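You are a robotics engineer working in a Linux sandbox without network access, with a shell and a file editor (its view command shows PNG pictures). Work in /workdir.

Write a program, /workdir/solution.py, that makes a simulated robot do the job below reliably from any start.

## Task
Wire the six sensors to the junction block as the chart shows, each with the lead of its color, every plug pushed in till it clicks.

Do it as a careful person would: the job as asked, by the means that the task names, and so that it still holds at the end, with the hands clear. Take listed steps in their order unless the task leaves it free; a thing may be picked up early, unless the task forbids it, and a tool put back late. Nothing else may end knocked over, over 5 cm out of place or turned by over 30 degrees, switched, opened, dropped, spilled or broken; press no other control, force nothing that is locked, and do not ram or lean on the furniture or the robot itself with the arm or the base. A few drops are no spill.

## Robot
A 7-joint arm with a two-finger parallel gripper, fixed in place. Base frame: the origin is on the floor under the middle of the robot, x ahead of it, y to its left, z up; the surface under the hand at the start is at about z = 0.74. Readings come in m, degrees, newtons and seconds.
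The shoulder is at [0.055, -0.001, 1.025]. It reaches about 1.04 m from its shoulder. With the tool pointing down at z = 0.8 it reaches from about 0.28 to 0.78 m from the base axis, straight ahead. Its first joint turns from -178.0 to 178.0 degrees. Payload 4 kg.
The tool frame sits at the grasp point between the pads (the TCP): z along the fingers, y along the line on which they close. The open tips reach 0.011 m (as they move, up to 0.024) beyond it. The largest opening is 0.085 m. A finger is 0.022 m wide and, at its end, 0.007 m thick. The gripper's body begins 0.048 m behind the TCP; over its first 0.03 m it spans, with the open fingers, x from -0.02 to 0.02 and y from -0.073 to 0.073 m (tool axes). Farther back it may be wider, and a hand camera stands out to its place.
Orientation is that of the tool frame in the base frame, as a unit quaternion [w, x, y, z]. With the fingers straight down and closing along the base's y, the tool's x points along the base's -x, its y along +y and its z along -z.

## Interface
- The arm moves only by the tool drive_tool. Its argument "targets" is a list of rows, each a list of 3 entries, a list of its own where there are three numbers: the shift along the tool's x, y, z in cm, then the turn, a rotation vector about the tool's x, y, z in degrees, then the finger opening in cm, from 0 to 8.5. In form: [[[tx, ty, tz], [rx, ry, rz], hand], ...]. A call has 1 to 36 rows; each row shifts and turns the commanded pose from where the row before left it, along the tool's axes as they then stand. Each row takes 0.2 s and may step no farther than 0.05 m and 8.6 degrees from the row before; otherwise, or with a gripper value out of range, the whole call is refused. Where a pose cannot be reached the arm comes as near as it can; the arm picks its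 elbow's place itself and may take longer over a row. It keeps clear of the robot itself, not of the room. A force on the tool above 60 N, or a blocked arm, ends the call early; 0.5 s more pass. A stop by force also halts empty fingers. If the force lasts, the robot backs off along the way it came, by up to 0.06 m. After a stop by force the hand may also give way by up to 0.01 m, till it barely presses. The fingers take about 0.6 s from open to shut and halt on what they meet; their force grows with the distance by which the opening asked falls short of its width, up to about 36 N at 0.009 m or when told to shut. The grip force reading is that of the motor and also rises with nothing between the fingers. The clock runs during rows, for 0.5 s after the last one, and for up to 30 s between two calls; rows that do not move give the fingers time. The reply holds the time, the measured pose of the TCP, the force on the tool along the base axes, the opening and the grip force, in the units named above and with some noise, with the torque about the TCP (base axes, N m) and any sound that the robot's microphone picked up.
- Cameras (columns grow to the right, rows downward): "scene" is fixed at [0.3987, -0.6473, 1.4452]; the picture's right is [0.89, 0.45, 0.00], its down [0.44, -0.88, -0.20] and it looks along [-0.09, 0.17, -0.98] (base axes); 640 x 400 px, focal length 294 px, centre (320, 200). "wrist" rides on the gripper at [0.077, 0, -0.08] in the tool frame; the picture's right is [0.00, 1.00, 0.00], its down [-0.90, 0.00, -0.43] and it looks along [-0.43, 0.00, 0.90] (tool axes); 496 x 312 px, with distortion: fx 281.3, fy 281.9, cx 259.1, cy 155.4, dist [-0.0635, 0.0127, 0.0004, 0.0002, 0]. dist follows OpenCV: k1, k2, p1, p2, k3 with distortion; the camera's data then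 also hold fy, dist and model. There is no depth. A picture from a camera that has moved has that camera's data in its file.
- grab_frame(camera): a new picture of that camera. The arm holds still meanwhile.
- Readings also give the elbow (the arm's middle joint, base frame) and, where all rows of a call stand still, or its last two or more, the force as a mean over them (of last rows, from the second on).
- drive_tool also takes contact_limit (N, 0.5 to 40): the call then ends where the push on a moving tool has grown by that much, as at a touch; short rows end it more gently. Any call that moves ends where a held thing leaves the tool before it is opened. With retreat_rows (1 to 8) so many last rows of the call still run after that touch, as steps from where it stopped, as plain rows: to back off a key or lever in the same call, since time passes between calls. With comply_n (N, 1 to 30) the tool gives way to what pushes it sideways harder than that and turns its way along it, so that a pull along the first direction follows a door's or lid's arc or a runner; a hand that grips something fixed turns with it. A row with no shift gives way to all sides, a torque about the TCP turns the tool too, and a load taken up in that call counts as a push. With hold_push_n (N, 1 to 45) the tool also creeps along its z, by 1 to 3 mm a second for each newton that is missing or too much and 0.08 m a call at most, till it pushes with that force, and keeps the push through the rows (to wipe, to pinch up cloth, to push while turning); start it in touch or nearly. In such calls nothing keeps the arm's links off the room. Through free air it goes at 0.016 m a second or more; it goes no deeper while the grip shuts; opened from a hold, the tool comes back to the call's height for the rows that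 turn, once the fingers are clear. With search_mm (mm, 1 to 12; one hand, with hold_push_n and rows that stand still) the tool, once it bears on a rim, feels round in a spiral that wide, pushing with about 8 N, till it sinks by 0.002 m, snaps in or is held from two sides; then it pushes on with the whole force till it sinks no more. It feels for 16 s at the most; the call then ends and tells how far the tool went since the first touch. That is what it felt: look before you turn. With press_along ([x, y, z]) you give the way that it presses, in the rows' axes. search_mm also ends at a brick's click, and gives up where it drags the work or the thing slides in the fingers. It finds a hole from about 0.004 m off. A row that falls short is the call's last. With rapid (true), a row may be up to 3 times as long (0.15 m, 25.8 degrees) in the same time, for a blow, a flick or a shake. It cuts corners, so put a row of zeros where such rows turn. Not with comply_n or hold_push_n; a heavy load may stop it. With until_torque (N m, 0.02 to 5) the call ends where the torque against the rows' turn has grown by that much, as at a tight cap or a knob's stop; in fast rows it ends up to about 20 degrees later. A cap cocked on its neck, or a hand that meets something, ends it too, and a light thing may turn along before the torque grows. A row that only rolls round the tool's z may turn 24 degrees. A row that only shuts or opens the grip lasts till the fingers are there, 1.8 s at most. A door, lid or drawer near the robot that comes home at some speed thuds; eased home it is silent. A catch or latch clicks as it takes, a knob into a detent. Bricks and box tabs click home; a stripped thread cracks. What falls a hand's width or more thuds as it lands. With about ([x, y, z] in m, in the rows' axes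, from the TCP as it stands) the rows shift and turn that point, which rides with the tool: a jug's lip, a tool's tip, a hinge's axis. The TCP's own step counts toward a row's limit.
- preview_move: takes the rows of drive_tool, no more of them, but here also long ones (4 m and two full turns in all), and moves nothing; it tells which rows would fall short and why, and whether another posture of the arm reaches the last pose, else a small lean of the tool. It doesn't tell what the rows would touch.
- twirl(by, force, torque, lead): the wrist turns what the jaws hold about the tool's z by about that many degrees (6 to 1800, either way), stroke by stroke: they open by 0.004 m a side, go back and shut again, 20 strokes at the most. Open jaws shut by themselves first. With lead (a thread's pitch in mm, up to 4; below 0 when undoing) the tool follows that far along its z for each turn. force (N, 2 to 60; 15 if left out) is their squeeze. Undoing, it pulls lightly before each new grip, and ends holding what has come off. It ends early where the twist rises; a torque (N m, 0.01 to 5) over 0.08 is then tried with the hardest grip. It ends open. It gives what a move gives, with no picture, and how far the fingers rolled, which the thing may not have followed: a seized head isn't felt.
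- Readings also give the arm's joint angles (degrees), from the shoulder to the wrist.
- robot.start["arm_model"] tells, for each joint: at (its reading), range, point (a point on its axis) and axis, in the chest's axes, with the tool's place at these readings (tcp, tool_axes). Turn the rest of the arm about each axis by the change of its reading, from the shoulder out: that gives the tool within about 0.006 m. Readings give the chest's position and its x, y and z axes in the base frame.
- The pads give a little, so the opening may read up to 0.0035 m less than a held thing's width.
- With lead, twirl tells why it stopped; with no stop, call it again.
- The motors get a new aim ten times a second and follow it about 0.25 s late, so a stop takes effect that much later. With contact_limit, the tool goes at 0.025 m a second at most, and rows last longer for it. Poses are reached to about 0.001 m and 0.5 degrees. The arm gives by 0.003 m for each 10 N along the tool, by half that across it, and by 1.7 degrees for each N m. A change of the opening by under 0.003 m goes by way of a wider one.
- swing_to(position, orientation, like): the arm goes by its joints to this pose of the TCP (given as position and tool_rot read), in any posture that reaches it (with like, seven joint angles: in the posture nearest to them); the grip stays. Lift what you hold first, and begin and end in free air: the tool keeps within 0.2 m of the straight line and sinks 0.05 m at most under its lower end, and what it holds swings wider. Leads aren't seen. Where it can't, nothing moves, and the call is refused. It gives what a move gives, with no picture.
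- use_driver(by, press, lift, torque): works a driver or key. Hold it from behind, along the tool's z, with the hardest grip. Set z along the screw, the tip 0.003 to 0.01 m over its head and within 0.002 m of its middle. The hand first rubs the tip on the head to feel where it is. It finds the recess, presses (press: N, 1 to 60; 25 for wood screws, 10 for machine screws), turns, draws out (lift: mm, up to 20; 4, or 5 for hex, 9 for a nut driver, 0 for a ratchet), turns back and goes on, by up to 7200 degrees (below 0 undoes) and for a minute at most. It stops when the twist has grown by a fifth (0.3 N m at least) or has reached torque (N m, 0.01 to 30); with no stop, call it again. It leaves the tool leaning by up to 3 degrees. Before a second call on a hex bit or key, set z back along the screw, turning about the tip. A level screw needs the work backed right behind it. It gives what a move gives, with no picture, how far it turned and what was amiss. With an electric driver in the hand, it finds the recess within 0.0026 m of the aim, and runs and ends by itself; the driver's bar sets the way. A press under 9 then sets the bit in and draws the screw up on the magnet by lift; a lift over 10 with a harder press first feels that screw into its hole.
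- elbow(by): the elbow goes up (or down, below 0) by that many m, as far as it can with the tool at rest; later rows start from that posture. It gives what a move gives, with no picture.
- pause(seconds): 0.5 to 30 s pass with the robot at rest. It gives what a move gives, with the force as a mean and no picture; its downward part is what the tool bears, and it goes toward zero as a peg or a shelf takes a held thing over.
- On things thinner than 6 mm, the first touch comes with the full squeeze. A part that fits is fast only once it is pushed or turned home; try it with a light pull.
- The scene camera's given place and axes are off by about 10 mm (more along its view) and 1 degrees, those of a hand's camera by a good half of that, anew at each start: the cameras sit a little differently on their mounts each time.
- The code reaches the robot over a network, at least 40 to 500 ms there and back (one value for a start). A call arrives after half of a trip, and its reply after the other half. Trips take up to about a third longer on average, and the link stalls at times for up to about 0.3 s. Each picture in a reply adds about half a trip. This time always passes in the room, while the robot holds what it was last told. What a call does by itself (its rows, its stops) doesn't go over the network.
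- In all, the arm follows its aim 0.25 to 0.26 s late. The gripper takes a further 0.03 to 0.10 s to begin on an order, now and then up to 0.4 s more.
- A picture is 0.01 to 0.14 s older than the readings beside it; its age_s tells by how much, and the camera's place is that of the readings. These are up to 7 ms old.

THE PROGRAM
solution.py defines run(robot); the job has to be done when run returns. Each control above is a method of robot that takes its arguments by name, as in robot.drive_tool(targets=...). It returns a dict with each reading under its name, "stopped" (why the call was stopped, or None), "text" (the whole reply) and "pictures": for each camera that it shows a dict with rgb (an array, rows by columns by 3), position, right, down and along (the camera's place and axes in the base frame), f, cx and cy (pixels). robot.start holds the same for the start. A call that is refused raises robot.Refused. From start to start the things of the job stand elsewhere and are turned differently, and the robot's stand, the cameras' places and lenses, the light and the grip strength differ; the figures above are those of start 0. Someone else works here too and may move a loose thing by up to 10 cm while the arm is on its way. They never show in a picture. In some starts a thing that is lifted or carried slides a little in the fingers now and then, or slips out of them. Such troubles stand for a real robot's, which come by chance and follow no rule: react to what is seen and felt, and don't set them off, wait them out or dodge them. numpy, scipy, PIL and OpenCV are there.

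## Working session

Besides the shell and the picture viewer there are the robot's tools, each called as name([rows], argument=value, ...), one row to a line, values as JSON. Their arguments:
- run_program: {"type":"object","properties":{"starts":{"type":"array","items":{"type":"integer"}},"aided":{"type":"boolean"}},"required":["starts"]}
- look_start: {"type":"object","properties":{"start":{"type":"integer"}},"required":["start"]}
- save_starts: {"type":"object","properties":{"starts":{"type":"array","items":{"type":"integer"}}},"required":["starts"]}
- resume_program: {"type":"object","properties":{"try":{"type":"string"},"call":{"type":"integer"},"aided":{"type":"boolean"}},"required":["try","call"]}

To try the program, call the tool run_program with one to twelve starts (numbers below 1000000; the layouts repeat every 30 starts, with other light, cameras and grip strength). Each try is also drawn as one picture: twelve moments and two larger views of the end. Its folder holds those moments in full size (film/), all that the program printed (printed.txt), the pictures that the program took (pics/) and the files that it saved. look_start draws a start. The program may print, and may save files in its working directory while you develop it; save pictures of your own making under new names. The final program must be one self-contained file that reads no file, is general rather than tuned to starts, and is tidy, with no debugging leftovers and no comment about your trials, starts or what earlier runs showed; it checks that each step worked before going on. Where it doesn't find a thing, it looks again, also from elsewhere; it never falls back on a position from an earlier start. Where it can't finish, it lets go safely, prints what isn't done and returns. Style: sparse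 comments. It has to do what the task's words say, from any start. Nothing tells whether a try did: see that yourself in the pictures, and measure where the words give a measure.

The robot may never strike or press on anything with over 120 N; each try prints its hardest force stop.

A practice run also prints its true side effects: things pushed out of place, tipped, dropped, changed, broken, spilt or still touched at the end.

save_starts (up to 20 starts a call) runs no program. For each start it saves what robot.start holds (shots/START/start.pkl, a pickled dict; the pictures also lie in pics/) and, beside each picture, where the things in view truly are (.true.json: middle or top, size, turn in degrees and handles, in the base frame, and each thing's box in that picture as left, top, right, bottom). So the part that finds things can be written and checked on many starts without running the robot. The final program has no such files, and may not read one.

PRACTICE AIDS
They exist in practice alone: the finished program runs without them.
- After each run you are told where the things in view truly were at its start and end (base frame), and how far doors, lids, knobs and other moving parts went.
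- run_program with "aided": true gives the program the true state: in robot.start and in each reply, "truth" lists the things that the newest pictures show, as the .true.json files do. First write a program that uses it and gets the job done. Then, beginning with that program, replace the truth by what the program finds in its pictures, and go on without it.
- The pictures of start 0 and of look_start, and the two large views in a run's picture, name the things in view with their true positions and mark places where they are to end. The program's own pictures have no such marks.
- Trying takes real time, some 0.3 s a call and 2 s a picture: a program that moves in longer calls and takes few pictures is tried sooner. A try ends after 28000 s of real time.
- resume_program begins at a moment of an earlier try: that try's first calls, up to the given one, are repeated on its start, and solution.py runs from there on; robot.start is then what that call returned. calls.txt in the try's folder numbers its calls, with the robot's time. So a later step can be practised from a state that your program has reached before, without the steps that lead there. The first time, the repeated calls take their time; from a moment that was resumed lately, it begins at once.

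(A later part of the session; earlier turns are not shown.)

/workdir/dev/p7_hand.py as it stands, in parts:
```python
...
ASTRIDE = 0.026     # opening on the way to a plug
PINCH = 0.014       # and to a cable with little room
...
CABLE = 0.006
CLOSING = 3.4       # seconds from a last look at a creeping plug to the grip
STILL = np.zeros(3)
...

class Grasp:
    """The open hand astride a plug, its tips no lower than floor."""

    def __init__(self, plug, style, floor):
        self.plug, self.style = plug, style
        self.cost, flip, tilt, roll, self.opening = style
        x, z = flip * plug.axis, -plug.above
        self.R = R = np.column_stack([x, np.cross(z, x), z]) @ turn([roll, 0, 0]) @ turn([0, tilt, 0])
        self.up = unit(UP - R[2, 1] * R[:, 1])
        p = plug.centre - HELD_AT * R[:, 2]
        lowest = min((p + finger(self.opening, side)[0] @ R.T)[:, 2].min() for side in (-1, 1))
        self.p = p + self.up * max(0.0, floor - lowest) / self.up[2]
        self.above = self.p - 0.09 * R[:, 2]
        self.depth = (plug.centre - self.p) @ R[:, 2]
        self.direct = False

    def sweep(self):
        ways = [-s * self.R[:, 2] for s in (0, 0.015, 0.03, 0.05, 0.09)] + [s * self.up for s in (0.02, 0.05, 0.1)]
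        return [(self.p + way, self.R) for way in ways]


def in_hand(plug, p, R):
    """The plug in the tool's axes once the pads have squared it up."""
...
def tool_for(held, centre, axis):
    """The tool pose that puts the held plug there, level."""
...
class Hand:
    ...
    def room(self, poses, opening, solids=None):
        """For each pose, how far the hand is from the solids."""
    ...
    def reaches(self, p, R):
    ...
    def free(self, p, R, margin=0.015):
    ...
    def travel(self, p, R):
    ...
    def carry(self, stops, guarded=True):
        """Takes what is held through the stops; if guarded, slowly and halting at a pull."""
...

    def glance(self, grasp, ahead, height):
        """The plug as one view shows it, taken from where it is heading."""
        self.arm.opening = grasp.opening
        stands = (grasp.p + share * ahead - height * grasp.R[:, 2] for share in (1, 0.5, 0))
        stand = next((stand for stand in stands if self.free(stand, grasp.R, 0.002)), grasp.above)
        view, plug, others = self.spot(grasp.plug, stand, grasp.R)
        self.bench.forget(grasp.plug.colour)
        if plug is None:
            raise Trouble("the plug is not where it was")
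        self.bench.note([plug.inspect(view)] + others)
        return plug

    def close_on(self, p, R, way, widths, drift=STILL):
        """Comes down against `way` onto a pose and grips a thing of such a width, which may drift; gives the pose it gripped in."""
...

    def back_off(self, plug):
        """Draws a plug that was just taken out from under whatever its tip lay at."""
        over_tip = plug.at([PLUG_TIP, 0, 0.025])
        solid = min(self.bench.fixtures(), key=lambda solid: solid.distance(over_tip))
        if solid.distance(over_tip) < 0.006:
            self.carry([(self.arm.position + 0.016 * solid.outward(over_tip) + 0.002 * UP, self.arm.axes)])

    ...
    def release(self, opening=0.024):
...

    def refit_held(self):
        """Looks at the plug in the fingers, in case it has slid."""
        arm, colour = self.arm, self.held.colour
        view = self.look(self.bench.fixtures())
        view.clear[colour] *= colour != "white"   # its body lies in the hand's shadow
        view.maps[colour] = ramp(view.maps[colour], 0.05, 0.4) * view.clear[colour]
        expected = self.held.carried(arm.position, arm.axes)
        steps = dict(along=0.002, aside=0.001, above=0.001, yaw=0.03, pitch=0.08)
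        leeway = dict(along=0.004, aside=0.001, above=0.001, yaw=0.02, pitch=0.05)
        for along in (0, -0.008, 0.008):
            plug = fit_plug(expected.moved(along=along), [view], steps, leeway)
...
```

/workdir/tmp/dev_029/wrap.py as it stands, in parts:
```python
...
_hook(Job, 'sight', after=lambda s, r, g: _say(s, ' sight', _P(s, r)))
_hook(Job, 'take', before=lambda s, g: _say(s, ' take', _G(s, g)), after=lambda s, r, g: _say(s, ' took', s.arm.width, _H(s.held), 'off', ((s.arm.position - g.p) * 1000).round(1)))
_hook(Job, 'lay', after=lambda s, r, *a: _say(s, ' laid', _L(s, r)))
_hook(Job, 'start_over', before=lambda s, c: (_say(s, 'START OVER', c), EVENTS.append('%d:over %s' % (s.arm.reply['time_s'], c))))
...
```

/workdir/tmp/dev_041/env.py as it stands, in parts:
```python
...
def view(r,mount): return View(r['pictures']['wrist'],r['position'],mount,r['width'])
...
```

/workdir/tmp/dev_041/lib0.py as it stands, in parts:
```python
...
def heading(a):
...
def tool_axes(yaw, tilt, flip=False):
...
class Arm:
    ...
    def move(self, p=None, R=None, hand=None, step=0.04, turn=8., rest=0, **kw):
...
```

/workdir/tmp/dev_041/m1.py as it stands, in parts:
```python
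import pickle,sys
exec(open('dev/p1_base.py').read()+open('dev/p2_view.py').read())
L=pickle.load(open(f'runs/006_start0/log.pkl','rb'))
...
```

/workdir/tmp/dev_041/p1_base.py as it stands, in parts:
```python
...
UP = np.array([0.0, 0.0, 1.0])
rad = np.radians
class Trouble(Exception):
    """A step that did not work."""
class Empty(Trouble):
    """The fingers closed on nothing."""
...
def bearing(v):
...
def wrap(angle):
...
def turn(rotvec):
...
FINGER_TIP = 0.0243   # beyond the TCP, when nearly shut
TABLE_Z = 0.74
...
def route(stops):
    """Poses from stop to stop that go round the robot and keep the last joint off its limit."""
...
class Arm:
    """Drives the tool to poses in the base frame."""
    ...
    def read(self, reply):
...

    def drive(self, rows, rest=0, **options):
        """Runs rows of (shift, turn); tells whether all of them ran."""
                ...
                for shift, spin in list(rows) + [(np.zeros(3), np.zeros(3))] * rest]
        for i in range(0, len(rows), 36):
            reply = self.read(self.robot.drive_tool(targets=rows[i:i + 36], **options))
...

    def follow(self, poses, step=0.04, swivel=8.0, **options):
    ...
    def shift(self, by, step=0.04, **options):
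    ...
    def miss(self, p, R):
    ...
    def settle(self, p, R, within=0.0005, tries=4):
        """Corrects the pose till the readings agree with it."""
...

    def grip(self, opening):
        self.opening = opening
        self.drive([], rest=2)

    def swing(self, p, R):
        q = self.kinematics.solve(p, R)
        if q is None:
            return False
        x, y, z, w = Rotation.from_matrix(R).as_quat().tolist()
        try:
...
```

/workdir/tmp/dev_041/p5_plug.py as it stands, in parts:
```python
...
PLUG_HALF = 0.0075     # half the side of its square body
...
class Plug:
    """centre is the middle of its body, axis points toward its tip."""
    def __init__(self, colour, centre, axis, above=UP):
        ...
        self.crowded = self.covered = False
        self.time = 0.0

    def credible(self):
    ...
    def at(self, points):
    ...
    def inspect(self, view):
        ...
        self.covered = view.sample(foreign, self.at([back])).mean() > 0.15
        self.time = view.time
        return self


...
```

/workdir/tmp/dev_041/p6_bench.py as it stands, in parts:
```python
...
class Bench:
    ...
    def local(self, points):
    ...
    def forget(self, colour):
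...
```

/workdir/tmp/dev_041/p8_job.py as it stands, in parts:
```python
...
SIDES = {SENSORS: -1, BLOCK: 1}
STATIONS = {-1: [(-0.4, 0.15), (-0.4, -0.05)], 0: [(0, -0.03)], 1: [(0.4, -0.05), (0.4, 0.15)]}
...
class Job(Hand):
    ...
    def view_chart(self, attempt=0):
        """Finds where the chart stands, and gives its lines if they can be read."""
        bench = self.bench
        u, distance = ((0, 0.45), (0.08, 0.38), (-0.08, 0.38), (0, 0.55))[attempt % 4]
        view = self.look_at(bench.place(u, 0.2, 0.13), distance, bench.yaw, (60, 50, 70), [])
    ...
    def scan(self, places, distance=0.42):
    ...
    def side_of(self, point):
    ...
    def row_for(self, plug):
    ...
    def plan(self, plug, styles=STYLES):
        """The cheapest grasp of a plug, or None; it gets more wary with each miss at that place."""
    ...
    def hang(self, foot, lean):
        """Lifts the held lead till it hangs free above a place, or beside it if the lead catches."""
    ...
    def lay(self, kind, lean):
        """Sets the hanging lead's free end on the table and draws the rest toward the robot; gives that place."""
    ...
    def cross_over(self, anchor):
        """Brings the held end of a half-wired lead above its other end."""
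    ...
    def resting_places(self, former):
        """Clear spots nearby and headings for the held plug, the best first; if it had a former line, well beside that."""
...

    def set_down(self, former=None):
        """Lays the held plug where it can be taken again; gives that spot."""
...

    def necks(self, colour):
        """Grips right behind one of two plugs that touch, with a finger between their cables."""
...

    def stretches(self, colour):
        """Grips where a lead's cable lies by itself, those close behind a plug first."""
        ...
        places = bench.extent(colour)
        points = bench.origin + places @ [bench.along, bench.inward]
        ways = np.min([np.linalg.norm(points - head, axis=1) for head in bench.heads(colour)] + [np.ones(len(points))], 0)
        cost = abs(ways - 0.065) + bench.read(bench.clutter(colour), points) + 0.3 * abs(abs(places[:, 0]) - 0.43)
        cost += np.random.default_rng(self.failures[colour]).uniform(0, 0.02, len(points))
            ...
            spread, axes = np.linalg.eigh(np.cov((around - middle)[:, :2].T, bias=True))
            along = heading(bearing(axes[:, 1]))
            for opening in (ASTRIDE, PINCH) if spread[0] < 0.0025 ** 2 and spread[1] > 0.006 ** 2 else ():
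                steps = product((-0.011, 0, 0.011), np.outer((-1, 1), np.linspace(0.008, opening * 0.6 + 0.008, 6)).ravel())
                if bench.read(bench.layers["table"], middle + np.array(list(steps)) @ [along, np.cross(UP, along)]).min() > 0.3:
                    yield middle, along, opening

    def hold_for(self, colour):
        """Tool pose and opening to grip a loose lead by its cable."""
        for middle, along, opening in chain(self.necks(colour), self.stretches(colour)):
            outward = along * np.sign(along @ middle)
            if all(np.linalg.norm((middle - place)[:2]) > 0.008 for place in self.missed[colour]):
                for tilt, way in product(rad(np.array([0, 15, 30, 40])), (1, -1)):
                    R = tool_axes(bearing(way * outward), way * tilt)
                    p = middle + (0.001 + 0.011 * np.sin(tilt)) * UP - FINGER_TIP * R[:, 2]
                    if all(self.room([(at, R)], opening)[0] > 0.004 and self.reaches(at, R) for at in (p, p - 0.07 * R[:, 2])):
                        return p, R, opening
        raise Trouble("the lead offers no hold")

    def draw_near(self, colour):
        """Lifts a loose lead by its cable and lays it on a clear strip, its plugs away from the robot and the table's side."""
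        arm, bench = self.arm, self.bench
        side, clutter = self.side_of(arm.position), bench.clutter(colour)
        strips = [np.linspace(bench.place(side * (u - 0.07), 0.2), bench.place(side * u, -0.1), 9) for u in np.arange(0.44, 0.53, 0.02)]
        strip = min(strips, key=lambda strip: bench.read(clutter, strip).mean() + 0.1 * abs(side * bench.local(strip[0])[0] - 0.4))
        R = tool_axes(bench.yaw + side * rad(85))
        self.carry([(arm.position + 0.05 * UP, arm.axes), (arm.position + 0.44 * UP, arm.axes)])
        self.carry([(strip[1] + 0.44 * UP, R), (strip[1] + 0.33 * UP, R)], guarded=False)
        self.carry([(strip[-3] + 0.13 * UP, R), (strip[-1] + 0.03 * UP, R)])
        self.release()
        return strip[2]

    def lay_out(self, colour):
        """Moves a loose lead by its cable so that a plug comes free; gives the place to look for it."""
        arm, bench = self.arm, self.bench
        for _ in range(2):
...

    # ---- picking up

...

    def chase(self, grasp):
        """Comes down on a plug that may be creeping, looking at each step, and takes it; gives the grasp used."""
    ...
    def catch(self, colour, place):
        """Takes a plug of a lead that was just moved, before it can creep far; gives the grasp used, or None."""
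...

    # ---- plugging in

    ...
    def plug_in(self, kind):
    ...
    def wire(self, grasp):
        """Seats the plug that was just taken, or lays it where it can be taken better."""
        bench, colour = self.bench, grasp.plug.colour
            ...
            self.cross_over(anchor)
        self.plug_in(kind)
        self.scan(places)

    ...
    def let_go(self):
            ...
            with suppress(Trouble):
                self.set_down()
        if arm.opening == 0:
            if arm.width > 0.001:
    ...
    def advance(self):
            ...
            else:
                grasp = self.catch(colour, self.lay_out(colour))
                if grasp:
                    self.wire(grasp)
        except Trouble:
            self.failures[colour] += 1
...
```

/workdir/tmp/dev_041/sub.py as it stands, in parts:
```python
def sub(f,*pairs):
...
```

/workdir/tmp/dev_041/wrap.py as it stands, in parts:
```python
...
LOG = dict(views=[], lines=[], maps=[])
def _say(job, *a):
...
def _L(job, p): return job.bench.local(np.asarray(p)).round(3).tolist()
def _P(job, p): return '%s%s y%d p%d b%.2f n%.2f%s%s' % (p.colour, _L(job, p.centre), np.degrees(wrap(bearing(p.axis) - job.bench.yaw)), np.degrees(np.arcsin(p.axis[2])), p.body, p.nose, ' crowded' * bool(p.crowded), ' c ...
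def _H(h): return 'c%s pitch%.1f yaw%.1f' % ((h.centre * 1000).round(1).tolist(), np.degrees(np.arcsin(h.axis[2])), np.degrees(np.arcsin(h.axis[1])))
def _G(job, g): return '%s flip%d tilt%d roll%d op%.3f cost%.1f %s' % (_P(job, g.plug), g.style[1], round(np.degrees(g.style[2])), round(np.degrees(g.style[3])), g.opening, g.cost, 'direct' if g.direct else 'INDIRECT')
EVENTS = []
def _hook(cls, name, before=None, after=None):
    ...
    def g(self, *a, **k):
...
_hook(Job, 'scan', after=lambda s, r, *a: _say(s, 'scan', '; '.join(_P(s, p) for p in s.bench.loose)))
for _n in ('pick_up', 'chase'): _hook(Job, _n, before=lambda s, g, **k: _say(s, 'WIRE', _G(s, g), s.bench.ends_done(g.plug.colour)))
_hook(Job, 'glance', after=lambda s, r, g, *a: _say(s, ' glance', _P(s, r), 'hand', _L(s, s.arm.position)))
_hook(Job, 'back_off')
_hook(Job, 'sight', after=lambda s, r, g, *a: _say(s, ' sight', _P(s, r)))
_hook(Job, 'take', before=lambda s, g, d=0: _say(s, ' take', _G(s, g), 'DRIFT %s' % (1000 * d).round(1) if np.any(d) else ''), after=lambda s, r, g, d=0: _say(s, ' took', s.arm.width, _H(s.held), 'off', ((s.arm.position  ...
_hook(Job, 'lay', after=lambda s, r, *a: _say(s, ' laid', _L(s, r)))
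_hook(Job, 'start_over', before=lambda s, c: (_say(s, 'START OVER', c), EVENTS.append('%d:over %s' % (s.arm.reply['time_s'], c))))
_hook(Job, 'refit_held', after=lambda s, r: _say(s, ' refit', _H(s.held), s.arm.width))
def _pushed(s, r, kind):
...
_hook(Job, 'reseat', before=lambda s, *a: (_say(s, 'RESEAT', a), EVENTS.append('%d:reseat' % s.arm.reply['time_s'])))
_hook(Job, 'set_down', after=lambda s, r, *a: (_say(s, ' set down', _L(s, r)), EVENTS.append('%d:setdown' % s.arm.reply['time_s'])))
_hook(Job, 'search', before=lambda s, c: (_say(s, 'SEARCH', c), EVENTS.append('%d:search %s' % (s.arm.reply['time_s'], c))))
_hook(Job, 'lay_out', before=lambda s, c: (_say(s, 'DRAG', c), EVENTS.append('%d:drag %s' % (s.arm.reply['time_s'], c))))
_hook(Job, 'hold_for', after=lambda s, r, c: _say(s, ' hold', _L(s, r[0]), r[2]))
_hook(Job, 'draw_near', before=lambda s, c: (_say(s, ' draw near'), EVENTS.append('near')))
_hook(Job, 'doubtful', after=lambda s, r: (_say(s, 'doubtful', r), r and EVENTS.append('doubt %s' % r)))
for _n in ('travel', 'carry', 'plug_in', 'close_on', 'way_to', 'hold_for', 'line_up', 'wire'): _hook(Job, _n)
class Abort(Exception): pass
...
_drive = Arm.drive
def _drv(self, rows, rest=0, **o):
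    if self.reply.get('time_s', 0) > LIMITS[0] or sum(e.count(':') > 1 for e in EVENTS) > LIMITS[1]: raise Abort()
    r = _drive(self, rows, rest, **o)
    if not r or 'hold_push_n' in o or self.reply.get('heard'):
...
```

View /workdir/tmp/a.png

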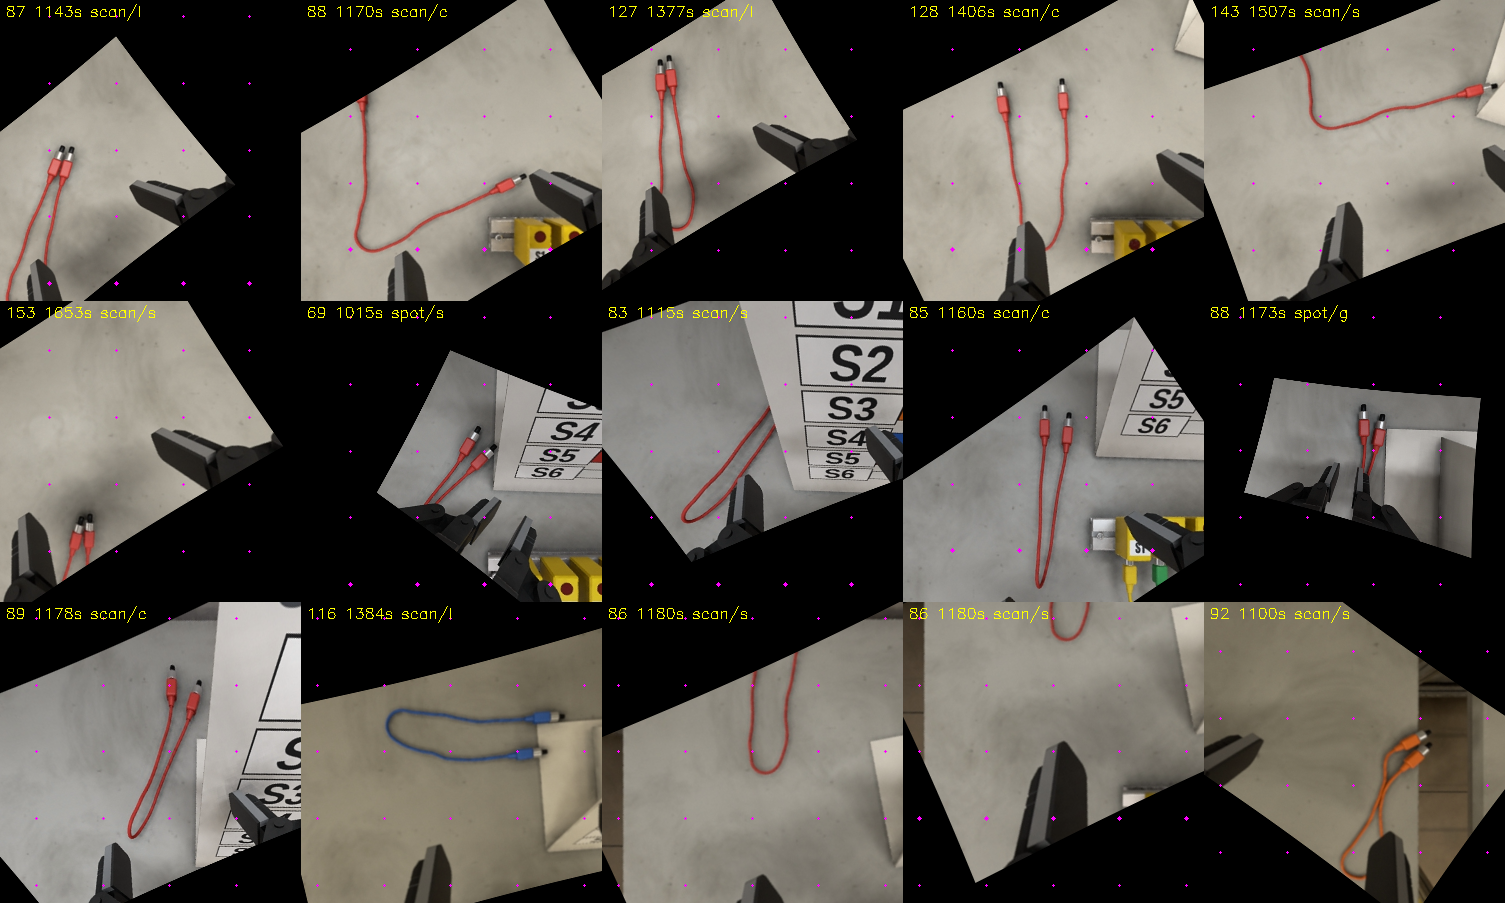

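```bash
cd /workdir; sed -n 80,176p dev/p5_plug.py; cat dev/x_foot.py; cat dev/x_neck.py; cat dev/t16.py; grep -n "def " dev/p2_view.py; python3 dev/t16.py 041_start210 red 32
```

```text
        self.zoom, self.corner = pixel / 0.0004, corners.min(0)
        size = np.clip((corners.max(0) - self.corner) * self.zoom, 8, 400).astype(int)
        shift = np.array([[1 / self.zoom, 0, self.corner[0]], [0, 1 / self.zoom, self.corner[1]]])

        def cut(image):
            return cv2.warpAffine(image, shift, tuple(size.tolist()), flags=cv2.INTER_LINEAR | cv2.WARP_INVERSE_MAP)

        self.clear, self.clear_black = cut(view.clear[plug.colour]), cut(view.clear["black"])
        self.colour, self.black = cut(view.maps[plug.colour]), cut(view.maps["black"])
        own, strict = self.colour - 0.5 * self.clear, plug.colour != "white"
        self.worth = np.stack([0 * own, own if strict else 0.3 * (own + 0.3 * self.clear), own,
                               0.5 * strict * (0.3 * self.clear - self.colour),
                               1.5 * (self.black - 0.5 * self.clear_black)]).reshape(5, -1)
        self.index = np.arange(self.worth.shape[1])

    def draw(self, plug):
        labels = np.zeros(self.colour.shape, np.uint8)
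        level = (self.view.position - plug.centre) @ plug.axis
        for kind, corners in sorted(PLUG_PARTS, key=lambda part: -abs(np.clip(level, *part[1][[0, -1], 0]) - level)):
            uv = (self.view.project(plug.at(corners)) - self.corner) * self.zoom
            cv2.fillConvexPoly(labels, cv2.convexHull(np.round(16 * uv).astype(np.int32)), kind, shift=4)
        return labels

    def score(self, plug):
        return self.worth[self.draw(plug).ravel(), self.index].sum() / 1500

    def rate(self, plug):
        labels = self.draw(plug)
        parts = (self.colour, TOP), (self.colour, SLEEVE), (self.black, NOSE), (1 - self.clear_black, NOSE)
        plug.body, sleeve, plug.nose, hidden = (float(image[labels == kind].sum() / max((labels == kind).sum(), 1)) for image, kind in parts)
        plug.nose_hidden = plug.nose + hidden > 0.8
        if plug.colour != "white":
            plug.body -= max(0.0, 1.5 * sleeve - 0.3)
        return plug


def fit_plug(plug, views, steps, leeway=None):
    """The plug moved, in the ways that steps names, to where the views show it."""
    outlines = [Outline(view, plug) for view in views]

    def score(x):
        by = dict(zip(steps, x))
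        moved = plug.moved(**by)
        return sum(o.score(moved) for o in outlines) - sum(0.01 * (by[k] / size) ** 2 for k, size in (leeway or {}).items())

    x, value = climb(score, list(steps.values()))
    fitted = outlines[-1].rate(plug.moved(**dict(zip(steps, x))))
    fitted.fit = value
    return fitted


FLAT = dict(along=0.002, aside=0.002, yaw=0.1)


def plugs_in(view, colour, near, size, z=TABLE_Z + PLUG_HALF):
    """The plugs of a colour within a square, taken to lie level at height z; the plainest first."""
    points = grid(np.array([*near[:2], z]), np.eye(3)[0], np.eye(3)[1], (size, size), 0.0015)
    mass = cv2.GaussianBlur(view.sample(view.maps[colour], points + PLUG_HALF * UP), (0, 0), 2.7)
    tops = np.argwhere((mass > 0.58) & (mass == ndimage.maximum_filter(mass, 9)))
    coloured = [(list(product((-9, -3, 3, 9), (-4.5, 0, 4.5), (7.5,))), 1.0), (list(product((-8, 0, 8), (-14, 14), (0,))), -0.5),
                ([(-18, 0, 4)], 0.3), ([(18, -3, 6), (18, 3, 6)], -0.3 * (colour != "white"))]
    black = [(list(product((27, 30), (-1.5, 1.5), (3,))), 0.8), ([(41, 0, 0), (30, -10, 0), (30, 10, 0)], -0.4)]
    guesses = [Plug(colour, along * heading(yaw), heading(yaw))
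               for yaw in rad(np.arange(0, 360, 8)) for along in (-0.008, -0.004, 0, 0.004, 0.008)]
    probes = [(view.maps[name], np.array([guess.at(0.001 * np.array(spots)) for guess in guesses]), weight)
              for name, groups in ((colour, coloured), ("black", black)) for spots, weight in groups]
    rough = []
    for place in points[tuple(tops.T)]:
        scores = sum(weight * view.sample(image, spots + place).mean(1) for image, spots, weight in probes)
        best = guesses[scores.argmax()]
        rough.append((scores.max(), Plug(colour, best.centre + place, best.axis)))
    found = []
    for score, plug in sorted(rough, key=lambda item: -item[0])[:20]:
        ring = plug.at([[(s, t, 0) for s in np.linspace(-0.02, 0.045, 12) for t in (-0.022, -0.015, 0.015, 0.022)]])
        on_table = view.sample(view.maps["table"], ring).sum() > 0.3 * view.sample(view.clear["table"], ring).sum()
        whole = view.frames(plug.at([(-PLUG_TIP, 0, 0), (0.03, 0, 0)]))
        if score > 1.05 and on_table and whole and all(np.linalg.norm(plug.centre - other.centre) > 0.013 for other in found):
            plug = fit_plug(plug, [view], FLAT)
            if plug.credible() and all(np.linalg.norm(plug.centre - other.centre) > 0.012 for other in found):
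                found.append(plug)
    return found


def locate(first, second, views):
    """The plug that two views show at these places, or None if they can't be the same one."""
    rays = [unit(plug.centre - view.position) for plug, view in zip((first, second), views)]
    heights = TABLE_Z + PLUG_HALF + np.arange(0, 0.09, 0.001)
    a, b = (view.position + np.outer((heights - view.position[2]) / ray[2], ray) for view, ray in zip(views, rays))
    gaps = np.linalg.norm(a - b, axis=1)
    k = np.argmin(gaps + 0.05 * (heights - heights[0]))
    if gaps[k] > 0.005 or first.axis @ second.axis < 0.9:
        return None
    flat = fit_plug(Plug(second.colour, b[0], second.axis * [1, 1, 0]), views, FLAT)
    free = fit_plug(Plug(second.colour, b[k], second.axis), views, dict(FLAT, above=0.002, pitch=0.1),
                    dict(above=0.01, pitch=0.15))
    raised = free.centre[2] - heights[0] > 0.0015 + 0.012 * abs(free.axis[2])
    return free if raised and free.fit > flat.fit + 0.04 else flat

def _p2(self):
    rows=[Row('S',[0,0,0],0),Row('X',[0,0,0],0)]
    for r,v in zip(rows,[[0.4531693385400325, -0.2410116956309283, 0.8127014978378038, -0.7857732799670896, 0.04003978327507074, 0.016089406639239152, 0.03245729868150499], [0.24105886292833897, -0.453114305574001, 0.8126058664904068, -0.7860822062507746, 0.0400549473151321, 0.016134882210677583, 0.03236075791636346]]): r.set(np.array(v))
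    self.bench=Bench(rows,Chart(np.array([0.4462875248438377, -0.5415446132677012, 0.742]),-0.5718490031546677))
    self.mount=np.array([-0.001092258405649897, 0.0010787432835623885, 0.0014341344134098685, 4.5674302779970526e-05, -0.0011189922338990467, 0.00015305007745086718]); self.wiring={'orange':(2,0)}
    LOG.update(mount=self.mount, rows=[r.values for r in rows], chart=(self.bench.chart.foot, self.bench.chart.yaw), wiring=self.wiring)
    s, i = self.socket('orange', 'S'); self.bench.seated['orange', 'S'] = Plug('orange', s - SEATED * i, i)
    self.landed['orange']=[self.bench.place(-0.45,-0.05)]
Job.prepare = _p2
LIMITS[:] = [800, 6]
_prep = Job.prepare
def _p2(self):
    _prep(self)
    for c in COLOURS:
        for k in 'SX' if c != 'white' else '':
            s, i = self.socket(c, k); self.bench.seated[c, k] = Plug(c, s - SEATED * i, i)
Job.prepare = _p2
LIMITS[:] = [9000, 30]
from lg import *
def job(run):
    G=loadlog(run)
    class FR: start=pickle.load(open(f'shots/{int(run.split("start")[1])%30}/start.pkl','rb'))
    J=Job(FR); J.bench=G['bench']; J.wiring=G['wiring']; J.mount=G['mount']; return G,J
def P(B,p): return '%s y%d b%.2f n%.2f'%(B.local(p.centre).round(3)[:2],np.degrees(wrap(bearing(p.axis)-B.yaw)),p.body,p.nose)
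def Gs(g): return g and 'flip%d tilt%d roll%d op%.3f cost%.1f %s'%(g.style[1],round(np.degrees(g.style[2])),round(np.degrees(g.style[3])),g.opening,g.cost,g.direct)
if __name__=='__main__':
    G,J=job(sys.argv[1]); B=J.bench; col=sys.argv[2]
    for i in map(int,sys.argv[3:]):
        v,_=getview(G,i); ps=plugs_in(v,col,v.on_level(v.centre,TABLE_Z),2.2*(v.position[2]-TABLE_Z)); B.loose=[p.inspect(v) for p in ps]
        print(i,G['views'][i][0],[(P(B,p),Gs(J.plan(p))) for p in ps])
13:    def __init__(self, picture, arm, mount):
24:    def correct(self, mount):
28:    def project(self, points):
39:    def rays(self, pixels):
45:    def on_level(self, pixels, z):
49:    def sample(self, image, points, border=0):
53:    def unhidden(self):
60:    def sort_colours(self, solids=()):
72:    def frames(self, points):
76:    def shows(self, points):
79:    def blank(self, mask, corners):
88:def grid(centre, across, along, size, step):
94:def pose_to_see(point, yaw, tilt, distance, above=rad(8)):
101:def peak(score):
113:def correlate(channels, seen, patterns, mask, least=0.6):
115:    def total(image, kernel):
137:def ramp(x, low, high):
141:def tints(rgb, grey):
158:def table_colour(pixels):
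32 scan/wire []
```

```bash
cd /workdir; sed -n 20,163p dev/p2_view.py; head -60 runs/041_start214/calls.txt | tail -12 | cut -c1-150; grep -n "" runs/041_start214/calls.txt | awk '{print}' | sed -n '440,480p' | cut -c1-120
```

```text
        self.centre = np.array([picture["cx"], picture["cy"]])
        self.dist = np.array(picture.get("dist", np.zeros(5)), float)
        self.correct(mount)

    def correct(self, mount):
        self.position = self.tcp + self.tool @ (CAMERA_IN_TOOL + mount[:3])
        self.axes = self.given_axes @ turn(mount[3:6])

    def project(self, points):
        q = (np.asarray(points) - self.position) @ self.axes
        depth = np.maximum(q[..., 2], 1e-3)
        x, y = np.clip(q[..., 0] / depth, -1.6, 1.6), np.clip(q[..., 1] / depth, -1.6, 1.6)
        k1, k2, p1, p2, k3 = self.dist
        r2 = x * x + y * y
        gain = 1 + r2 * (k1 + r2 * (k2 + r2 * k3))
        u = x * gain + 2 * p1 * x * y + p2 * (r2 + 2 * x * x)
        v = y * gain + p1 * (r2 + 2 * y * y) + 2 * p2 * x * y
        return np.stack([u, v], -1) * self.focal + self.centre

    def rays(self, pixels):
        K = np.array([[self.focal[0], 0, self.centre[0]], [0, self.focal[1], self.centre[1]], [0, 0, 1]])
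        pixels = np.asarray(pixels, float)
        xy = cv2.undistortPoints(pixels.reshape(-1, 1, 2), K, self.dist).reshape(pixels.shape)
        return np.concatenate([xy, np.ones(xy.shape[:-1] + (1,))], -1) @ self.axes.T

    def on_level(self, pixels, z):
        rays = self.rays(pixels)
        return self.position + rays * (z - self.position[2]) / rays[..., 2:]

    def sample(self, image, points, border=0):
        uv = self.project(points).astype(np.float32)
        return cv2.remap(image, uv[..., 0], uv[..., 1], cv2.INTER_LINEAR, borderValue=(border,) * 3)

    def unhidden(self):
        """1 where the picture shows the room and not the fingers."""
        mask = np.ones(self.rgb.shape[:2], np.float32)
        for side, sections in product((-1, 1), (slice(0, 3), slice(2, 5))):
            self.blank(mask, self.tcp + finger(self.opening, side)[sections].reshape(-1, 3) @ self.tool.T)
        return cv2.erode(mask, np.ones((7, 7)))

    def sort_colours(self, solids=()):
        """Maps each tint, leaving out the fingers and the known things that look like it."""
        unhidden = self.unhidden()
        self.clear = {name: unhidden.copy() for name in (*COLOURS, "black", "table")}
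        for solid in solids:
            mask = np.ones_like(unhidden)
            self.blank(mask, solid.corners)
            for name in (*solid.looks, "table"):
                self.clear[name] *= cv2.erode(mask, np.ones((3, 3)))
        maps = tints(self.rgb, table_colour(self.rgb[self.clear["table"] > 0] if self.clear["table"].any() else self.rgb[0]))
        self.maps = {name: image * self.clear[name] for name, image in maps.items()}

    def frames(self, points):
        uv = self.project(points)
        return bool(np.all((uv > 0) & (uv < self.rgb.shape[1::-1])))

    def shows(self, points):
        return self.sample(self.clear["table"], np.reshape(points, (1, -1, 3))).min() > 0.99

    def blank(self, mask, corners):
        """Clears a convex thing's outline in the mask."""
        steps = np.linspace(0, 1, 7)[:, None, None, None]
        points = (corners[:, None] * steps + corners[None] * (1 - steps)).reshape(-1, 3)
        points = points[(points - self.position) @ self.axes[:, 2] > 0.01]
        if len(points) > 2:
            cv2.fillConvexPoly(mask, cv2.convexHull(np.round(self.project(points)).astype(np.int32)), 0)


def grid(centre, across, along, size, step):
    """Points of a plane: columns go along `across`, rows along `along`."""
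    a, b = ((np.arange(2 * n + 1) - n) * step for n in np.round(np.array(size) / step / 2).astype(int))
    return centre + a[None, :, None] * across + b[:, None, None] * along


def pose_to_see(point, yaw, tilt, distance, above=rad(8)):
    """The tool pose that has the point a little above the middle of the picture."""
    R = tool_axes(yaw, tilt)
    lean = CAMERA_LEAN - above
    return point - R @ (CAMERA_IN_TOOL + distance * np.array([-np.sin(lean), 0, np.cos(lean)])), R


def peak(score):
    """Column, row (to a fraction, from the middle) and height of the highest point."""
    i, j = np.unravel_index(np.argmax(score), score.shape)
    place = []
    for line, k in ((score[i], j), (score[:, j], i)):
        shift = 0.0
        if 0 < k < len(line) - 1:
            shift = 0.5 * (line[k + 1] - line[k - 1]) / max(2 * line[k] - line[k - 1] - line[k + 1], 1e-9)
        place.append(k + shift - (len(line) - 1) / 2)
    return place[0], place[1], float(score[i, j])


def correlate(channels, seen, patterns, mask, least=0.6):
    """Normalised correlation of a pattern with the seen part of a picture, at every place."""
    def total(image, kernel):
        return cv2.filter2D(image.astype(np.float32), -1, kernel.astype(np.float32), borderType=cv2.BORDER_CONSTANT)

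    count = np.maximum(total(seen, mask), 1.0)
    both = spread = contrast = 0
    for image, pattern in zip(channels, patterns):
        a, b = total(image * seen, mask), total(seen, pattern * mask)
        both = both + total(image * seen, pattern * mask) - a * b / count
        spread = spread + total(image * image * seen, mask) - a * a / count
        contrast = contrast + total(seen, pattern * pattern * mask) - b * b / count
    score = both / np.sqrt((np.maximum(spread, 0) + 1e-3 * count) * np.maximum(contrast, 1e-3))
    share = count / mask.sum()
    return np.where(share > least, score * share ** 0.25, -1.0)


# ----------------------------------------------------------------- colours

HUES = {"red": (-25, 11, 0.77), "orange": (11, 36, 1.1), "yellow": (36, 75, 1.0),
        "green": (100, 175, 0.58), "blue": (195, 255, 0.84)}   # from, to (degrees), usual chroma
COLOURS = (*HUES, "white")


def ramp(x, low, high):
    return np.clip((x - low) / (high - low), 0, 1)


def tints(rgb, grey):
    """For each colour, black and bare table, how much each pixel looks like it beside the given grey."""
    image = rgb.astype(np.float32) / grey.astype(np.float32)
    top, bottom = image.max(2), image.min(2)
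    hue = (cv2.cvtColor(image / 8, cv2.COLOR_RGB2HSV)[..., 0] + 60) % 360 - 60
    saturation = (top - bottom) / np.maximum(top, 0.5)
    vivid = ramp(saturation, 0.15, 0.4)
    maps = {name: vivid * ramp(top - bottom, 0.15 * chroma, 0.7 * chroma) * ramp(hue, low - 3, low + 3) * ramp(hue, high + 3, high - 3)
            for name, (low, high, chroma) in HUES.items()}
    plain = np.where((vivid > 0.3) | (top < 0.6), 1.0, bottom)
    around = cv2.medianBlur(np.clip(100 * plain, 80, 255).astype(np.uint8), 61) / np.float32(100)
    maps["white"] = ramp(bottom / around, 1.05, 1.35) * (1 - vivid)
    maps["black"] = ramp(top / np.minimum(around, 1), 0.75, 0.25)
    maps["table"] = ramp(saturation, 0.2, 0.1) * ramp(top, 0.4, 0.55) * (1 - maps["white"])
    return maps


def table_colour(pixels):
    """The usual shade among the light and weakly coloured pixels."""
    pixels = pixels.astype(np.float32)
    top, bottom = pixels.max(1), pixels.min(1)
    plain = pixels[(bottom > 0.62 * top) & (top > 0.5 * np.percentile(top, 75))]
    return np.maximum(np.median(plain if len(plain) else pixels, 0), 1)
49 127.5 s grab_frame
50 131.0 s swing_to
51 131.9 s drive_tool
52 132.0 s grab_frame
53 134.6 s swing_to
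54 135.4 s drive_tool
55 135.6 s grab_frame
56 137.5 s drive_tool
57 138.3 s drive_tool
58 138.4 s grab_frame
59 151.9 s drive_tool
60 152.8 s drive_tool
440:440 1087.2 s drive_tool
441:441 1088.4 s drive_tool
442:442 1089.8 s drive_tool
443:443 1093.7 s drive_tool
444:444 1094.5 s drive_tool
445:445 1094.7 s grab_frame
446:446 1097.0 s drive_tool
447:447 1097.8 s drive_tool
448:448 1098.0 s grab_frame
449:449 1104.2 s drive_tool
450:450 1105.0 s drive_tool
451:451 1105.2 s grab_frame
452:452 1107.3 s swing_to
453:453 1108.2 s drive_tool
454:454 1108.3 s grab_frame
455:455 1111.8 s swing_to
456:456 1112.7 s drive_tool
457:457 1112.8 s grab_frame
458:458 1115.4 s swing_to
459:459 1116.2 s drive_tool
460:460 1116.4 s grab_frame
461:461 1119.1 s drive_tool
462:462 1120.7 s drive_tool
463:463 1120.8 s grab_frame
464:464 1130.8 s drive_tool
465:465 1132.5 s drive_tool
466:466 1132.6 s grab_frame
467:467 1135.3 s drive_tool
468:468 1136.1 s drive_tool
469:469 1136.3 s grab_frame
470:470 1139.1 s drive_tool
471:471 1139.9 s drive_tool
472:472 1140.0 s grab_frame
473:473 1142.8 s drive_tool
474:474 1143.6 s drive_tool
475:475 1143.8 s grab_frame
476:476 1147.3 s drive_tool
477:477 1148.5 s drive_tool
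478:478 1149.7 s drive_tool
479:479 1152.0 s drive_tool
480:480 1153.0 s drive_tool
```

```bash
cd /workdir/dev; python3 - <<'EOF'
from sub import sub
sub('p1_base.py',
('''    def drive(self, rows, rest=0, **options):''', '''        for i in range(0, len(rows), 36):'''),
'''    def drive(self, rows, rest=0, opening=None, **options):
        """Runs rows of (shift, turn), with another opening if one is given, then rests; tells whether all of them ran."""
        rows = [[(100 * shift).tolist(), np.degrees(spin).tolist(), 100 * (opening or self.opening)] for shift, spin in rows]
        rows += [[[0, 0, 0], [0, 0, 0], 100 * self.opening]] * rest
''',
'''    def grip(self, opening):
        self.opening = opening
        self.drive([], rest=2)
''', '''    def grip(self, opening):
        self.opening = opening
        self.drive([], rest=2)

    def regrip(self, p, R, opening):
        """Opens, moves and shuts in one call, so that what lies between the fingers has no time to slide off."""
        self.opening = 0.0
        self.follow([(self.position, self.axes), (p, R)], rest=2, opening=opening)
''')
EOF
sed -n '/def drive/,/def glide/p' p1_base.py; cat sub.py; grep -n "flip\|style\[" p*.py; grep -h "hold \|drive" ../runs/041_start214/log.txt | awk '$1>1143 && $1<1170' | cut -c1-200
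```

```text
    def drive(self, rows, rest=0, opening=None, **options):
        """Runs rows of (shift, turn), with another opening if one is given, then rests; tells whether all of them ran."""
        rows = [[(100 * shift).tolist(), np.degrees(spin).tolist(), 100 * (opening or self.opening)] for shift, spin in rows]
        rows += [[[0, 0, 0], [0, 0, 0], 100 * self.opening]] * rest
        for i in range(0, len(rows), 36):
            reply = self.read(self.robot.drive_tool(targets=rows[i:i + 36], **options))
            if reply["stopped"] or "out of reach" in reply["text"]:
                return False
        return True

    def follow(self, poses, step=0.04, swivel=8.0, **options):
        rows, p0, R0 = [], self.position, self.axes
        for p, R in poses:
            spin = rotvec(R0.T @ R)
            n = int(max(np.linalg.norm(p - p0) / step, np.degrees(np.linalg.norm(spin)) / swivel)) + 1
            rows += [((R0 @ turn(spin * i / n)).T @ (p - p0) / n, spin / n) for i in range(n)]
            p0, R0 = p, R
        return self.drive(rows, **options)

    def glide(self, poses, step):
def sub(f,*pairs):
    s=open(f'/workdir/dev/{f}').read()
    for a,b in zip(pairs[::2],pairs[1::2]):
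        if isinstance(a,tuple):
            i=s.index(a[0]); j=s.index(a[1],i+1) if a[1] else len(s); s=s[:i]+b+s[j:]
        else:
            assert s.count(a)==1,(f,a,s.count(a)); s=s.replace(a,b)
    open(f'/workdir/dev/{f}','w').write(s)
p7_hand.py:12:STYLES = sorted((abs(tilt) / 30 + (tilt < 0) / 2 + abs(roll) / 9 + (opening < ASTRIDE) / 2 + (flip < 0),
p7_hand.py:13:                 flip, rad(tilt), rad(roll), opening)
p7_hand.py:14:                for flip, tilt, roll, opening in product((1, -1), range(-30, 41, 10), (0, -9, 9, -16, 16), (ASTRIDE, 0.021)))
p7_hand.py:22:        self.cost, flip, tilt, roll, self.opening = style
p7_hand.py:23:        x, z = flip * plug.axis, -plug.above
p8_job.py:134:            if best and style[0] >= best.cost:
p8_job.py:472:            self.hang(grasp.plug.at([-0.06, 0, 0]), grasp.style[2])
p8_job.py:473:            places = (SIDES[kind] != side) * places + [bench.local(self.lay(kind, grasp.style[2]))[:2]]
1143.6  hold [-0.489, 0.128, 0.027] 0.014
```

```bash
cd /workdir/dev; python3 - <<'EOF'
from sub import sub
sub('p7_hand.py',
('CLOSING = 3.4', 'class Grasp'),
'''HOP = 0.03          # along a cable; too short to pass over a plug
ALOFT = TABLE_Z + 0.33
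STYLES = sorted((abs(tilt) / 30 + (tilt < 0) / 2 + abs(roll) / 9 + (opening < ASTRIDE) / 2, rad(tilt), rad(roll), opening)
                for tilt, roll, opening in product(range(-30, 41, 10), (0, -9, 9, -16, 16), (ASTRIDE, 0.021)))


''',
'''        self.cost, flip, tilt, roll, self.opening = style
        x, z = flip * plug.axis, -plug.above
        self.R = R = np.column_stack([x, np.cross(z, x), z]) @ turn([roll, 0, 0]) @ turn([0, tilt, 0])
''', '''        self.cost, self.tilt, roll, self.opening = style
        self.R = R = np.column_stack([plug.axis, -plug.aside, -plug.above]) @ turn([roll, 0, 0]) @ turn([0, self.tilt, 0])
''',
('    def glance(', '    def back_off('),
'''    def close_on(self, p, R, widths):
        """Comes down onto a pose and grips a thing of such a width."""
        arm, opening, back = self.arm, self.arm.opening, -R[:, 2]
        if arm.miss(p + 0.09 * back, R)[0] > 0.015:
            self.travel(p + 0.07 * back, R)
        arm.settle(p + 0.03 * back, R, 0.001)
        if arm.move(p, step=0.004, contact_limit=6):
            arm.settle(p, R, 0.0, tries=1)
        elif (arm.position - p) @ back < CABLE + 0.001:
            arm.shift(0.0015 * back)
        else:
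            arm.shift(0.08 * back)
            raise Trouble("something is in the fingers' way")
        for _ in range(2):
            arm.grip(0.0)
            if widths[0] < arm.width < widths[1]:
                return
            too_wide = arm.width > widths[0]
            arm.grip(opening)
            if not too_wide:
                break
            arm.shift(0.005 * back)   # above a cable that lies alongside
        arm.shift(0.08 * back)
        raise Trouble("the fingers caught too much") if too_wide else Empty("the fingers missed")

    def take(self, grasp):
        self.arm.opening = grasp.opening
        self.close_on(grasp.p, grasp.R, (0.012, 0.0175 if grasp.plug.crowded else 0.0225))   # it may stand on an edge
        self.held = in_hand(grasp.plug, self.arm.position, self.arm.axes)

    def work_along(self, grasp):
        """Takes in the cable, hand over hand at the place of a grasp, till a plug sits squarely in the fingers."""
        arm, nominal = self.arm, in_hand(grasp.plug, grasp.p, grasp.R)
        self.held = None
        arm.regrip(grasp.p, grasp.R, ASTRIDE)
        lead = None   # how far the plug slides on while the fingers are open
        for _ in range(30):
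            if not 0.001 < arm.width < 0.0225:
                break
            hop = HOP
            if arm.width > 0.012:
                self.held = nominal
                self.refit_held((0, 0.008, -0.008, 0.016, 0.022))
                offset = (self.held.centre - nominal.centre) @ nominal.axis
                if -0.004 < offset < 0.007:
                    return
                lead = 0.0 if lead is None else lead + offset
                hop, self.held = offset + lead, None
            arm.move(grasp.p - hop * grasp.plug.axis, step=0.015)
            arm.regrip(grasp.p, arm.axes, ASTRIDE)
        raise Trouble("no plug came into the fingers")

''',
'''    def refit_held(self):''', '''    def refit_held(self, slides=(0, -0.008, 0.008)):''',
'''        for along in (0, -0.008, 0.008):''', '''        for along in slides:''')
sub('p8_job.py',
('    def set_down(', '    def necks('),
'''    def lower(self, former=None):
        """Brings the held plug down on a clear spot; gives it as it lies there."""
        arm, tried = self.arm, []
        for spot, yaw in self.resting_places(former):
            plug = Plug(self.held.colour, spot + PLUG_HALF * UP, heading(yaw))
            p, R = tool_for(self.held, plug.centre + 0.001 * UP, plug.axis)
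            if all(np.linalg.norm(spot - other) > 0.05 for other in tried) and self.free(p, R) and self.reaches(p + 0.1 * UP, R):
                for level in (p[2] + 0.05, p[2] + 0.16):
                    stops = [(arm.position + max(0.0, level - arm.position[2]) * UP, arm.axes),
                             (p + 0.05 * plug.axis + (level - p[2]) * UP, R), (p + 0.02 * UP, R)]
                    if self.room(route(stops), arm.width).min() > 0.01:
                        self.carry(stops)
                        arm.shift(p - arm.position, step=0.004, contact_limit=4)
                        if arm.position[2] < p[2] + 0.003 or len(tried) == 2:
                            return plug
                        tried.append(spot)
                        break
        raise Trouble("no place to lay the plug")

    def take_anew(self, former):
        """Moves the held plug or cable to a clear spot and takes a square hold of the plug there; gives that grasp."""
        self.missed[former.colour] = []
        self.bench.forget(former.colour)
        grasp = self.plan(self.lower(former), [style for style in STYLES if style[2] == 0])
        if not grasp:
            raise Trouble("the plug is hemmed in")
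        self.work_along(grasp)
        return grasp

''',
('    def hold_for(', '    # ---- picking up'),
'''    def hold_for(self, colour):
        """Tool pose and opening to grip a loose lead by its cable, if possible with the camera toward the nearer plug."""
        holds = [hold for hold in chain(self.necks(colour), self.stretches(colour), self.stretches(colour, 2))
                 if all(np.linalg.norm((hold[0] - place)[:2]) > 0.008 for place in self.missed[colour])]
        for way, (middle, along, opening), tilt in product((1, -1), holds, rad(np.array([0, 15, 30, 40]))):
            R = tool_axes(bearing(way * along), tilt * np.sign(way * along @ middle))
            p = middle + (0.001 + 0.011 * np.sin(tilt)) * UP - FINGER_TIP * R[:, 2]
            if all(self.room([(at, R)], opening)[0] > 0.004 and self.reaches(at, R) for at in (p, p - 0.07 * R[:, 2])):
                return p, R, opening
        raise Trouble("the lead offers no hold")

    def take_by_cable(self, colour):
        """Grips a loose lead by its cable and works along to a plug; gives the grasp of that."""
        arm, bench = self.arm, self.bench
        for _ in range(2):
            place = self.hold_for(colour)[0]
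            head = min(bench.heads(colour), key=lambda head: np.linalg.norm(head - place), default=place)
            self.scan([bench.local((place + head) / 2 if np.linalg.norm(head - place) < 0.15 else place)[:2]], 0.24)
            p, R, arm.opening = self.hold_for(colour)
            if np.linalg.norm(p - place) < 0.04:
                break
        hold = Plug(colour, [*(p + FINGER_TIP * R[:, 2])[:2], TABLE_Z + PLUG_HALF], R[:, 0] * [1, 1, 0])
        self.missed[colour].append(hold.centre)
        self.close_on(p, R, (0.001, 0.012))
        self.held = in_hand(hold, arm.position, arm.axes)
        return self.take_anew(hold)

''',
('    def chase(', '    # ---- plugging in'), '',
('    def stretches(', '        bench = self.bench\n        places'),
'''    def stretches(self, colour, strands=1):
        """Grips where so many strands of a lead's cable lie by themselves, those close behind a plug first."""
''',
'''        ways = np.min([np.linalg.norm(points - head, axis=1) for head in bench.heads(colour)] + [np.ones(len(points))], 0)
        cost = abs(ways - 0.065)''', '''        ways, nearest = cKDTree(heads).query(points)
        cost = abs(ways - 0.065)''',
'''        points = bench.origin + places @ [bench.along, bench.inward]
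''', '''        points = bench.origin + places @ [bench.along, bench.inward]
        heads = np.array(bench.heads(colour) or [bench.place(0, 1)])
''',
('''            along = heading(bearing(axes[:, 1]))
''', '''                if bench.read(bench.layers["table"]'''),
'''            along = heading(bearing(axes[:, 1] * np.copysign(1, axes[:, 1] @ (heads[nearest[k]] - middle)[:2])))
            for opening in (ASTRIDE, PINCH) if spread[0] < (0.0025 * strands) ** 2 and spread[1] > 0.0058 ** 2 else ():
                steps = product((-0.011, 0, 0.011), np.outer((-1, 1), np.linspace(0.004 + 0.004 * strands, opening * 0.6 + 0.008, 6)).ravel())
''',
('''        """Seats the plug that was just taken''', '''        self.plug_in(kind)
        self.scan(places)'''),
'''        """Seats the plug that was just taken."""
        bench, colour = self.bench, grasp.plug.colour
        self.back_off(grasp.plug)
        if not grasp.direct:
            grasp = self.take_anew(grasp.plug)
        side, kind, anchor = self.side_of(grasp.plug.centre), self.row_for(grasp.plug), self.anchor(colour)
        bench.forget(colour)
        places = STATIONS[side]
        if anchor is None:
            self.hang(grasp.plug.at([-0.06, 0, 0]), grasp.tilt)
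            places = (SIDES[kind] != side) * places + [bench.local(self.lay(kind, grasp.tilt))[:2]]
        else:
            self.cross_over(anchor)
''',
'''                self.set_down()
''', '''                self.lower()
                self.release()
''',
'''                grasp = self.catch(colour, self.lay_out(colour))
                if grasp:
                    self.wire(grasp)
''', '''                self.wire(self.take_by_cable(colour))
''')
sub('p5_plug.py', '''        self.time = 0.0
''', '', '''        self.time = view.time
''', '')
sub('wrap.py',
"'%s flip%d tilt%d roll%d op%.3f cost%.1f %s' % (_P(job, g.plug), g.style[1], round(np.degrees(g.style[2])), round(np.degrees(g.style[3])),", "'%s tilt%d roll%d op%.3f cost%.1f %s' % (_P(job, g.plug), round(np.degrees(g.style[1])), round(np.degrees(g.style[2])),",
"for _n in ('pick_up', 'chase')", "for _n in ('pick_up', 'work_along')",
("_hook(Job, 'glance'", "_hook(Job, 'back_off')"), "",
("_hook(Job, 'take',", "_hook(Job, 'lay',"), "_hook(Job, 'take', before=lambda s, g: _say(s, ' take', _G(s, g)), after=lambda s, r, g: _say(s, ' took', s.arm.width, _H(s.held), 'off', ((s.arm.position - g.p) * 1000).round(1)))\n",
"after=lambda s, r: _say(s, ' refit'", "after=lambda s, r, *a: _say(s, ' refit'",
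"_hook(Job, 'set_down', after=lambda s, r, *a: (_say(s, ' set down', _L(s, r)), EVENTS.append('%d:setdown' % s.arm.reply['time_s'])))", "_hook(Job, 'lower', after=lambda s, r, *a: (_say(s, ' lowered', _P(s, r), 'hand', _L(s, s.arm.position), s.arm.width), EVENTS.append('%d:lower' % s.arm.reply['time_s'])))",
"_hook(Job, 'lay_out'", "_hook(Job, 'take_by_cable'",
"_say(s, ' hold', _L(s, r[0]), r[2])", "_say(s, ' hold', _L(s, r[0]), 'yaw', round(np.degrees(wrap(bearing(r[1][:, 0]) - s.bench.yaw))), r[2])",
("_hook(Job, 'draw_near'", "_hook(Job, 'doubtful'"), "_regrip = Arm.regrip\ndef _rg(self, p, R, o):\n    t = self.time\n    _regrip(self, p, R, o)\n    LOG['lines'].append('%6.1f   regrip w=%.4f dt=%.1f F=%s off=%s' % (self.time, self.width, self.time - t, self.force.tolist(), (1000 * (self.position - p)).round(1)))\n    if HOOK: HOOK[0]()\nHOOK = []\nArm.regrip = _rg\n",
"'line_up', 'wire')", "'line_up', 'wire', 'take_anew')",
"def _drv(self, rows, rest=0, **o):", "def _drv(self, rows, rest=0, opening=None, **o):",
"r = _drive(self, rows, rest, **o)", "r = _drive(self, rows, rest, opening, **o)")
EOF
grep -n "\.time\b" p*.py; sed -n 10,20p p2_view.py; sed -n '/def stretches/,/def hold_for/p' p8_job.py
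```

```text
p1_base.py:210:        self.reply, self.time = reply, reply["time_s"]
p2_view.py:15:        self.opening, self.time = arm.width, arm.time
class View:
    """A picture of the hand camera with its pose, set right by the mount's error."""

    def __init__(self, picture, arm, mount):
        self.rgb = np.asarray(picture["rgb"])
        self.opening, self.time = arm.width, arm.time
        u, _, vt = np.linalg.svd(np.column_stack([picture["right"], picture["down"], picture["along"]]))
        self.given_axes = u @ vt
        self.tcp, self.tool = arm.position, self.given_axes @ CAMERA_AXES.T
        self.focal = np.array([picture["f"], picture.get("fy", picture["f"])])
        self.centre = np.array([picture["cx"], picture["cy"]])
    def stretches(self, colour, strands=1):
        """Grips where so many strands of a lead's cable lie by themselves, those close behind a plug first."""
        bench = self.bench
        places = bench.extent(colour)
        points = bench.origin + places @ [bench.along, bench.inward]
        heads = np.array(bench.heads(colour) or [bench.place(0, 1)])
        ways, nearest = cKDTree(heads).query(points)
        cost = abs(ways - 0.065) + bench.read(bench.clutter(colour), points) + 0.3 * abs(abs(places[:, 0]) - 0.43)
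        cost += np.random.default_rng(self.failures[colour]).uniform(0, 0.02, len(points))
        cost += 5 * np.maximum(np.linalg.norm(points[:, :2], axis=1) - 0.88, 0)
        for k in np.argsort(cost)[::9]:
            around = points[np.linalg.norm(points - points[k], axis=1) < 0.012]
            middle = around.mean(0)
            spread, axes = np.linalg.eigh(np.cov((around - middle)[:, :2].T, bias=True))
            along = heading(bearing(axes[:, 1] * np.copysign(1, axes[:, 1] @ (heads[nearest[k]] - middle)[:2])))
            for opening in (ASTRIDE, PINCH) if spread[0] < (0.0025 * strands) ** 2 and spread[1] > 0.0058 ** 2 else ():
                steps = product((-0.011, 0, 0.011), np.outer((-1, 1), np.linspace(0.004 + 0.004 * strands, opening * 0.6 + 0.008, 6)).ravel())
                if bench.read(bench.layers["table"], middle + np.array(list(steps)) @ [along, np.cross(UP, along)]).min() > 0.3:
                    yield middle, along, opening

    def hold_for(self, colour):
```

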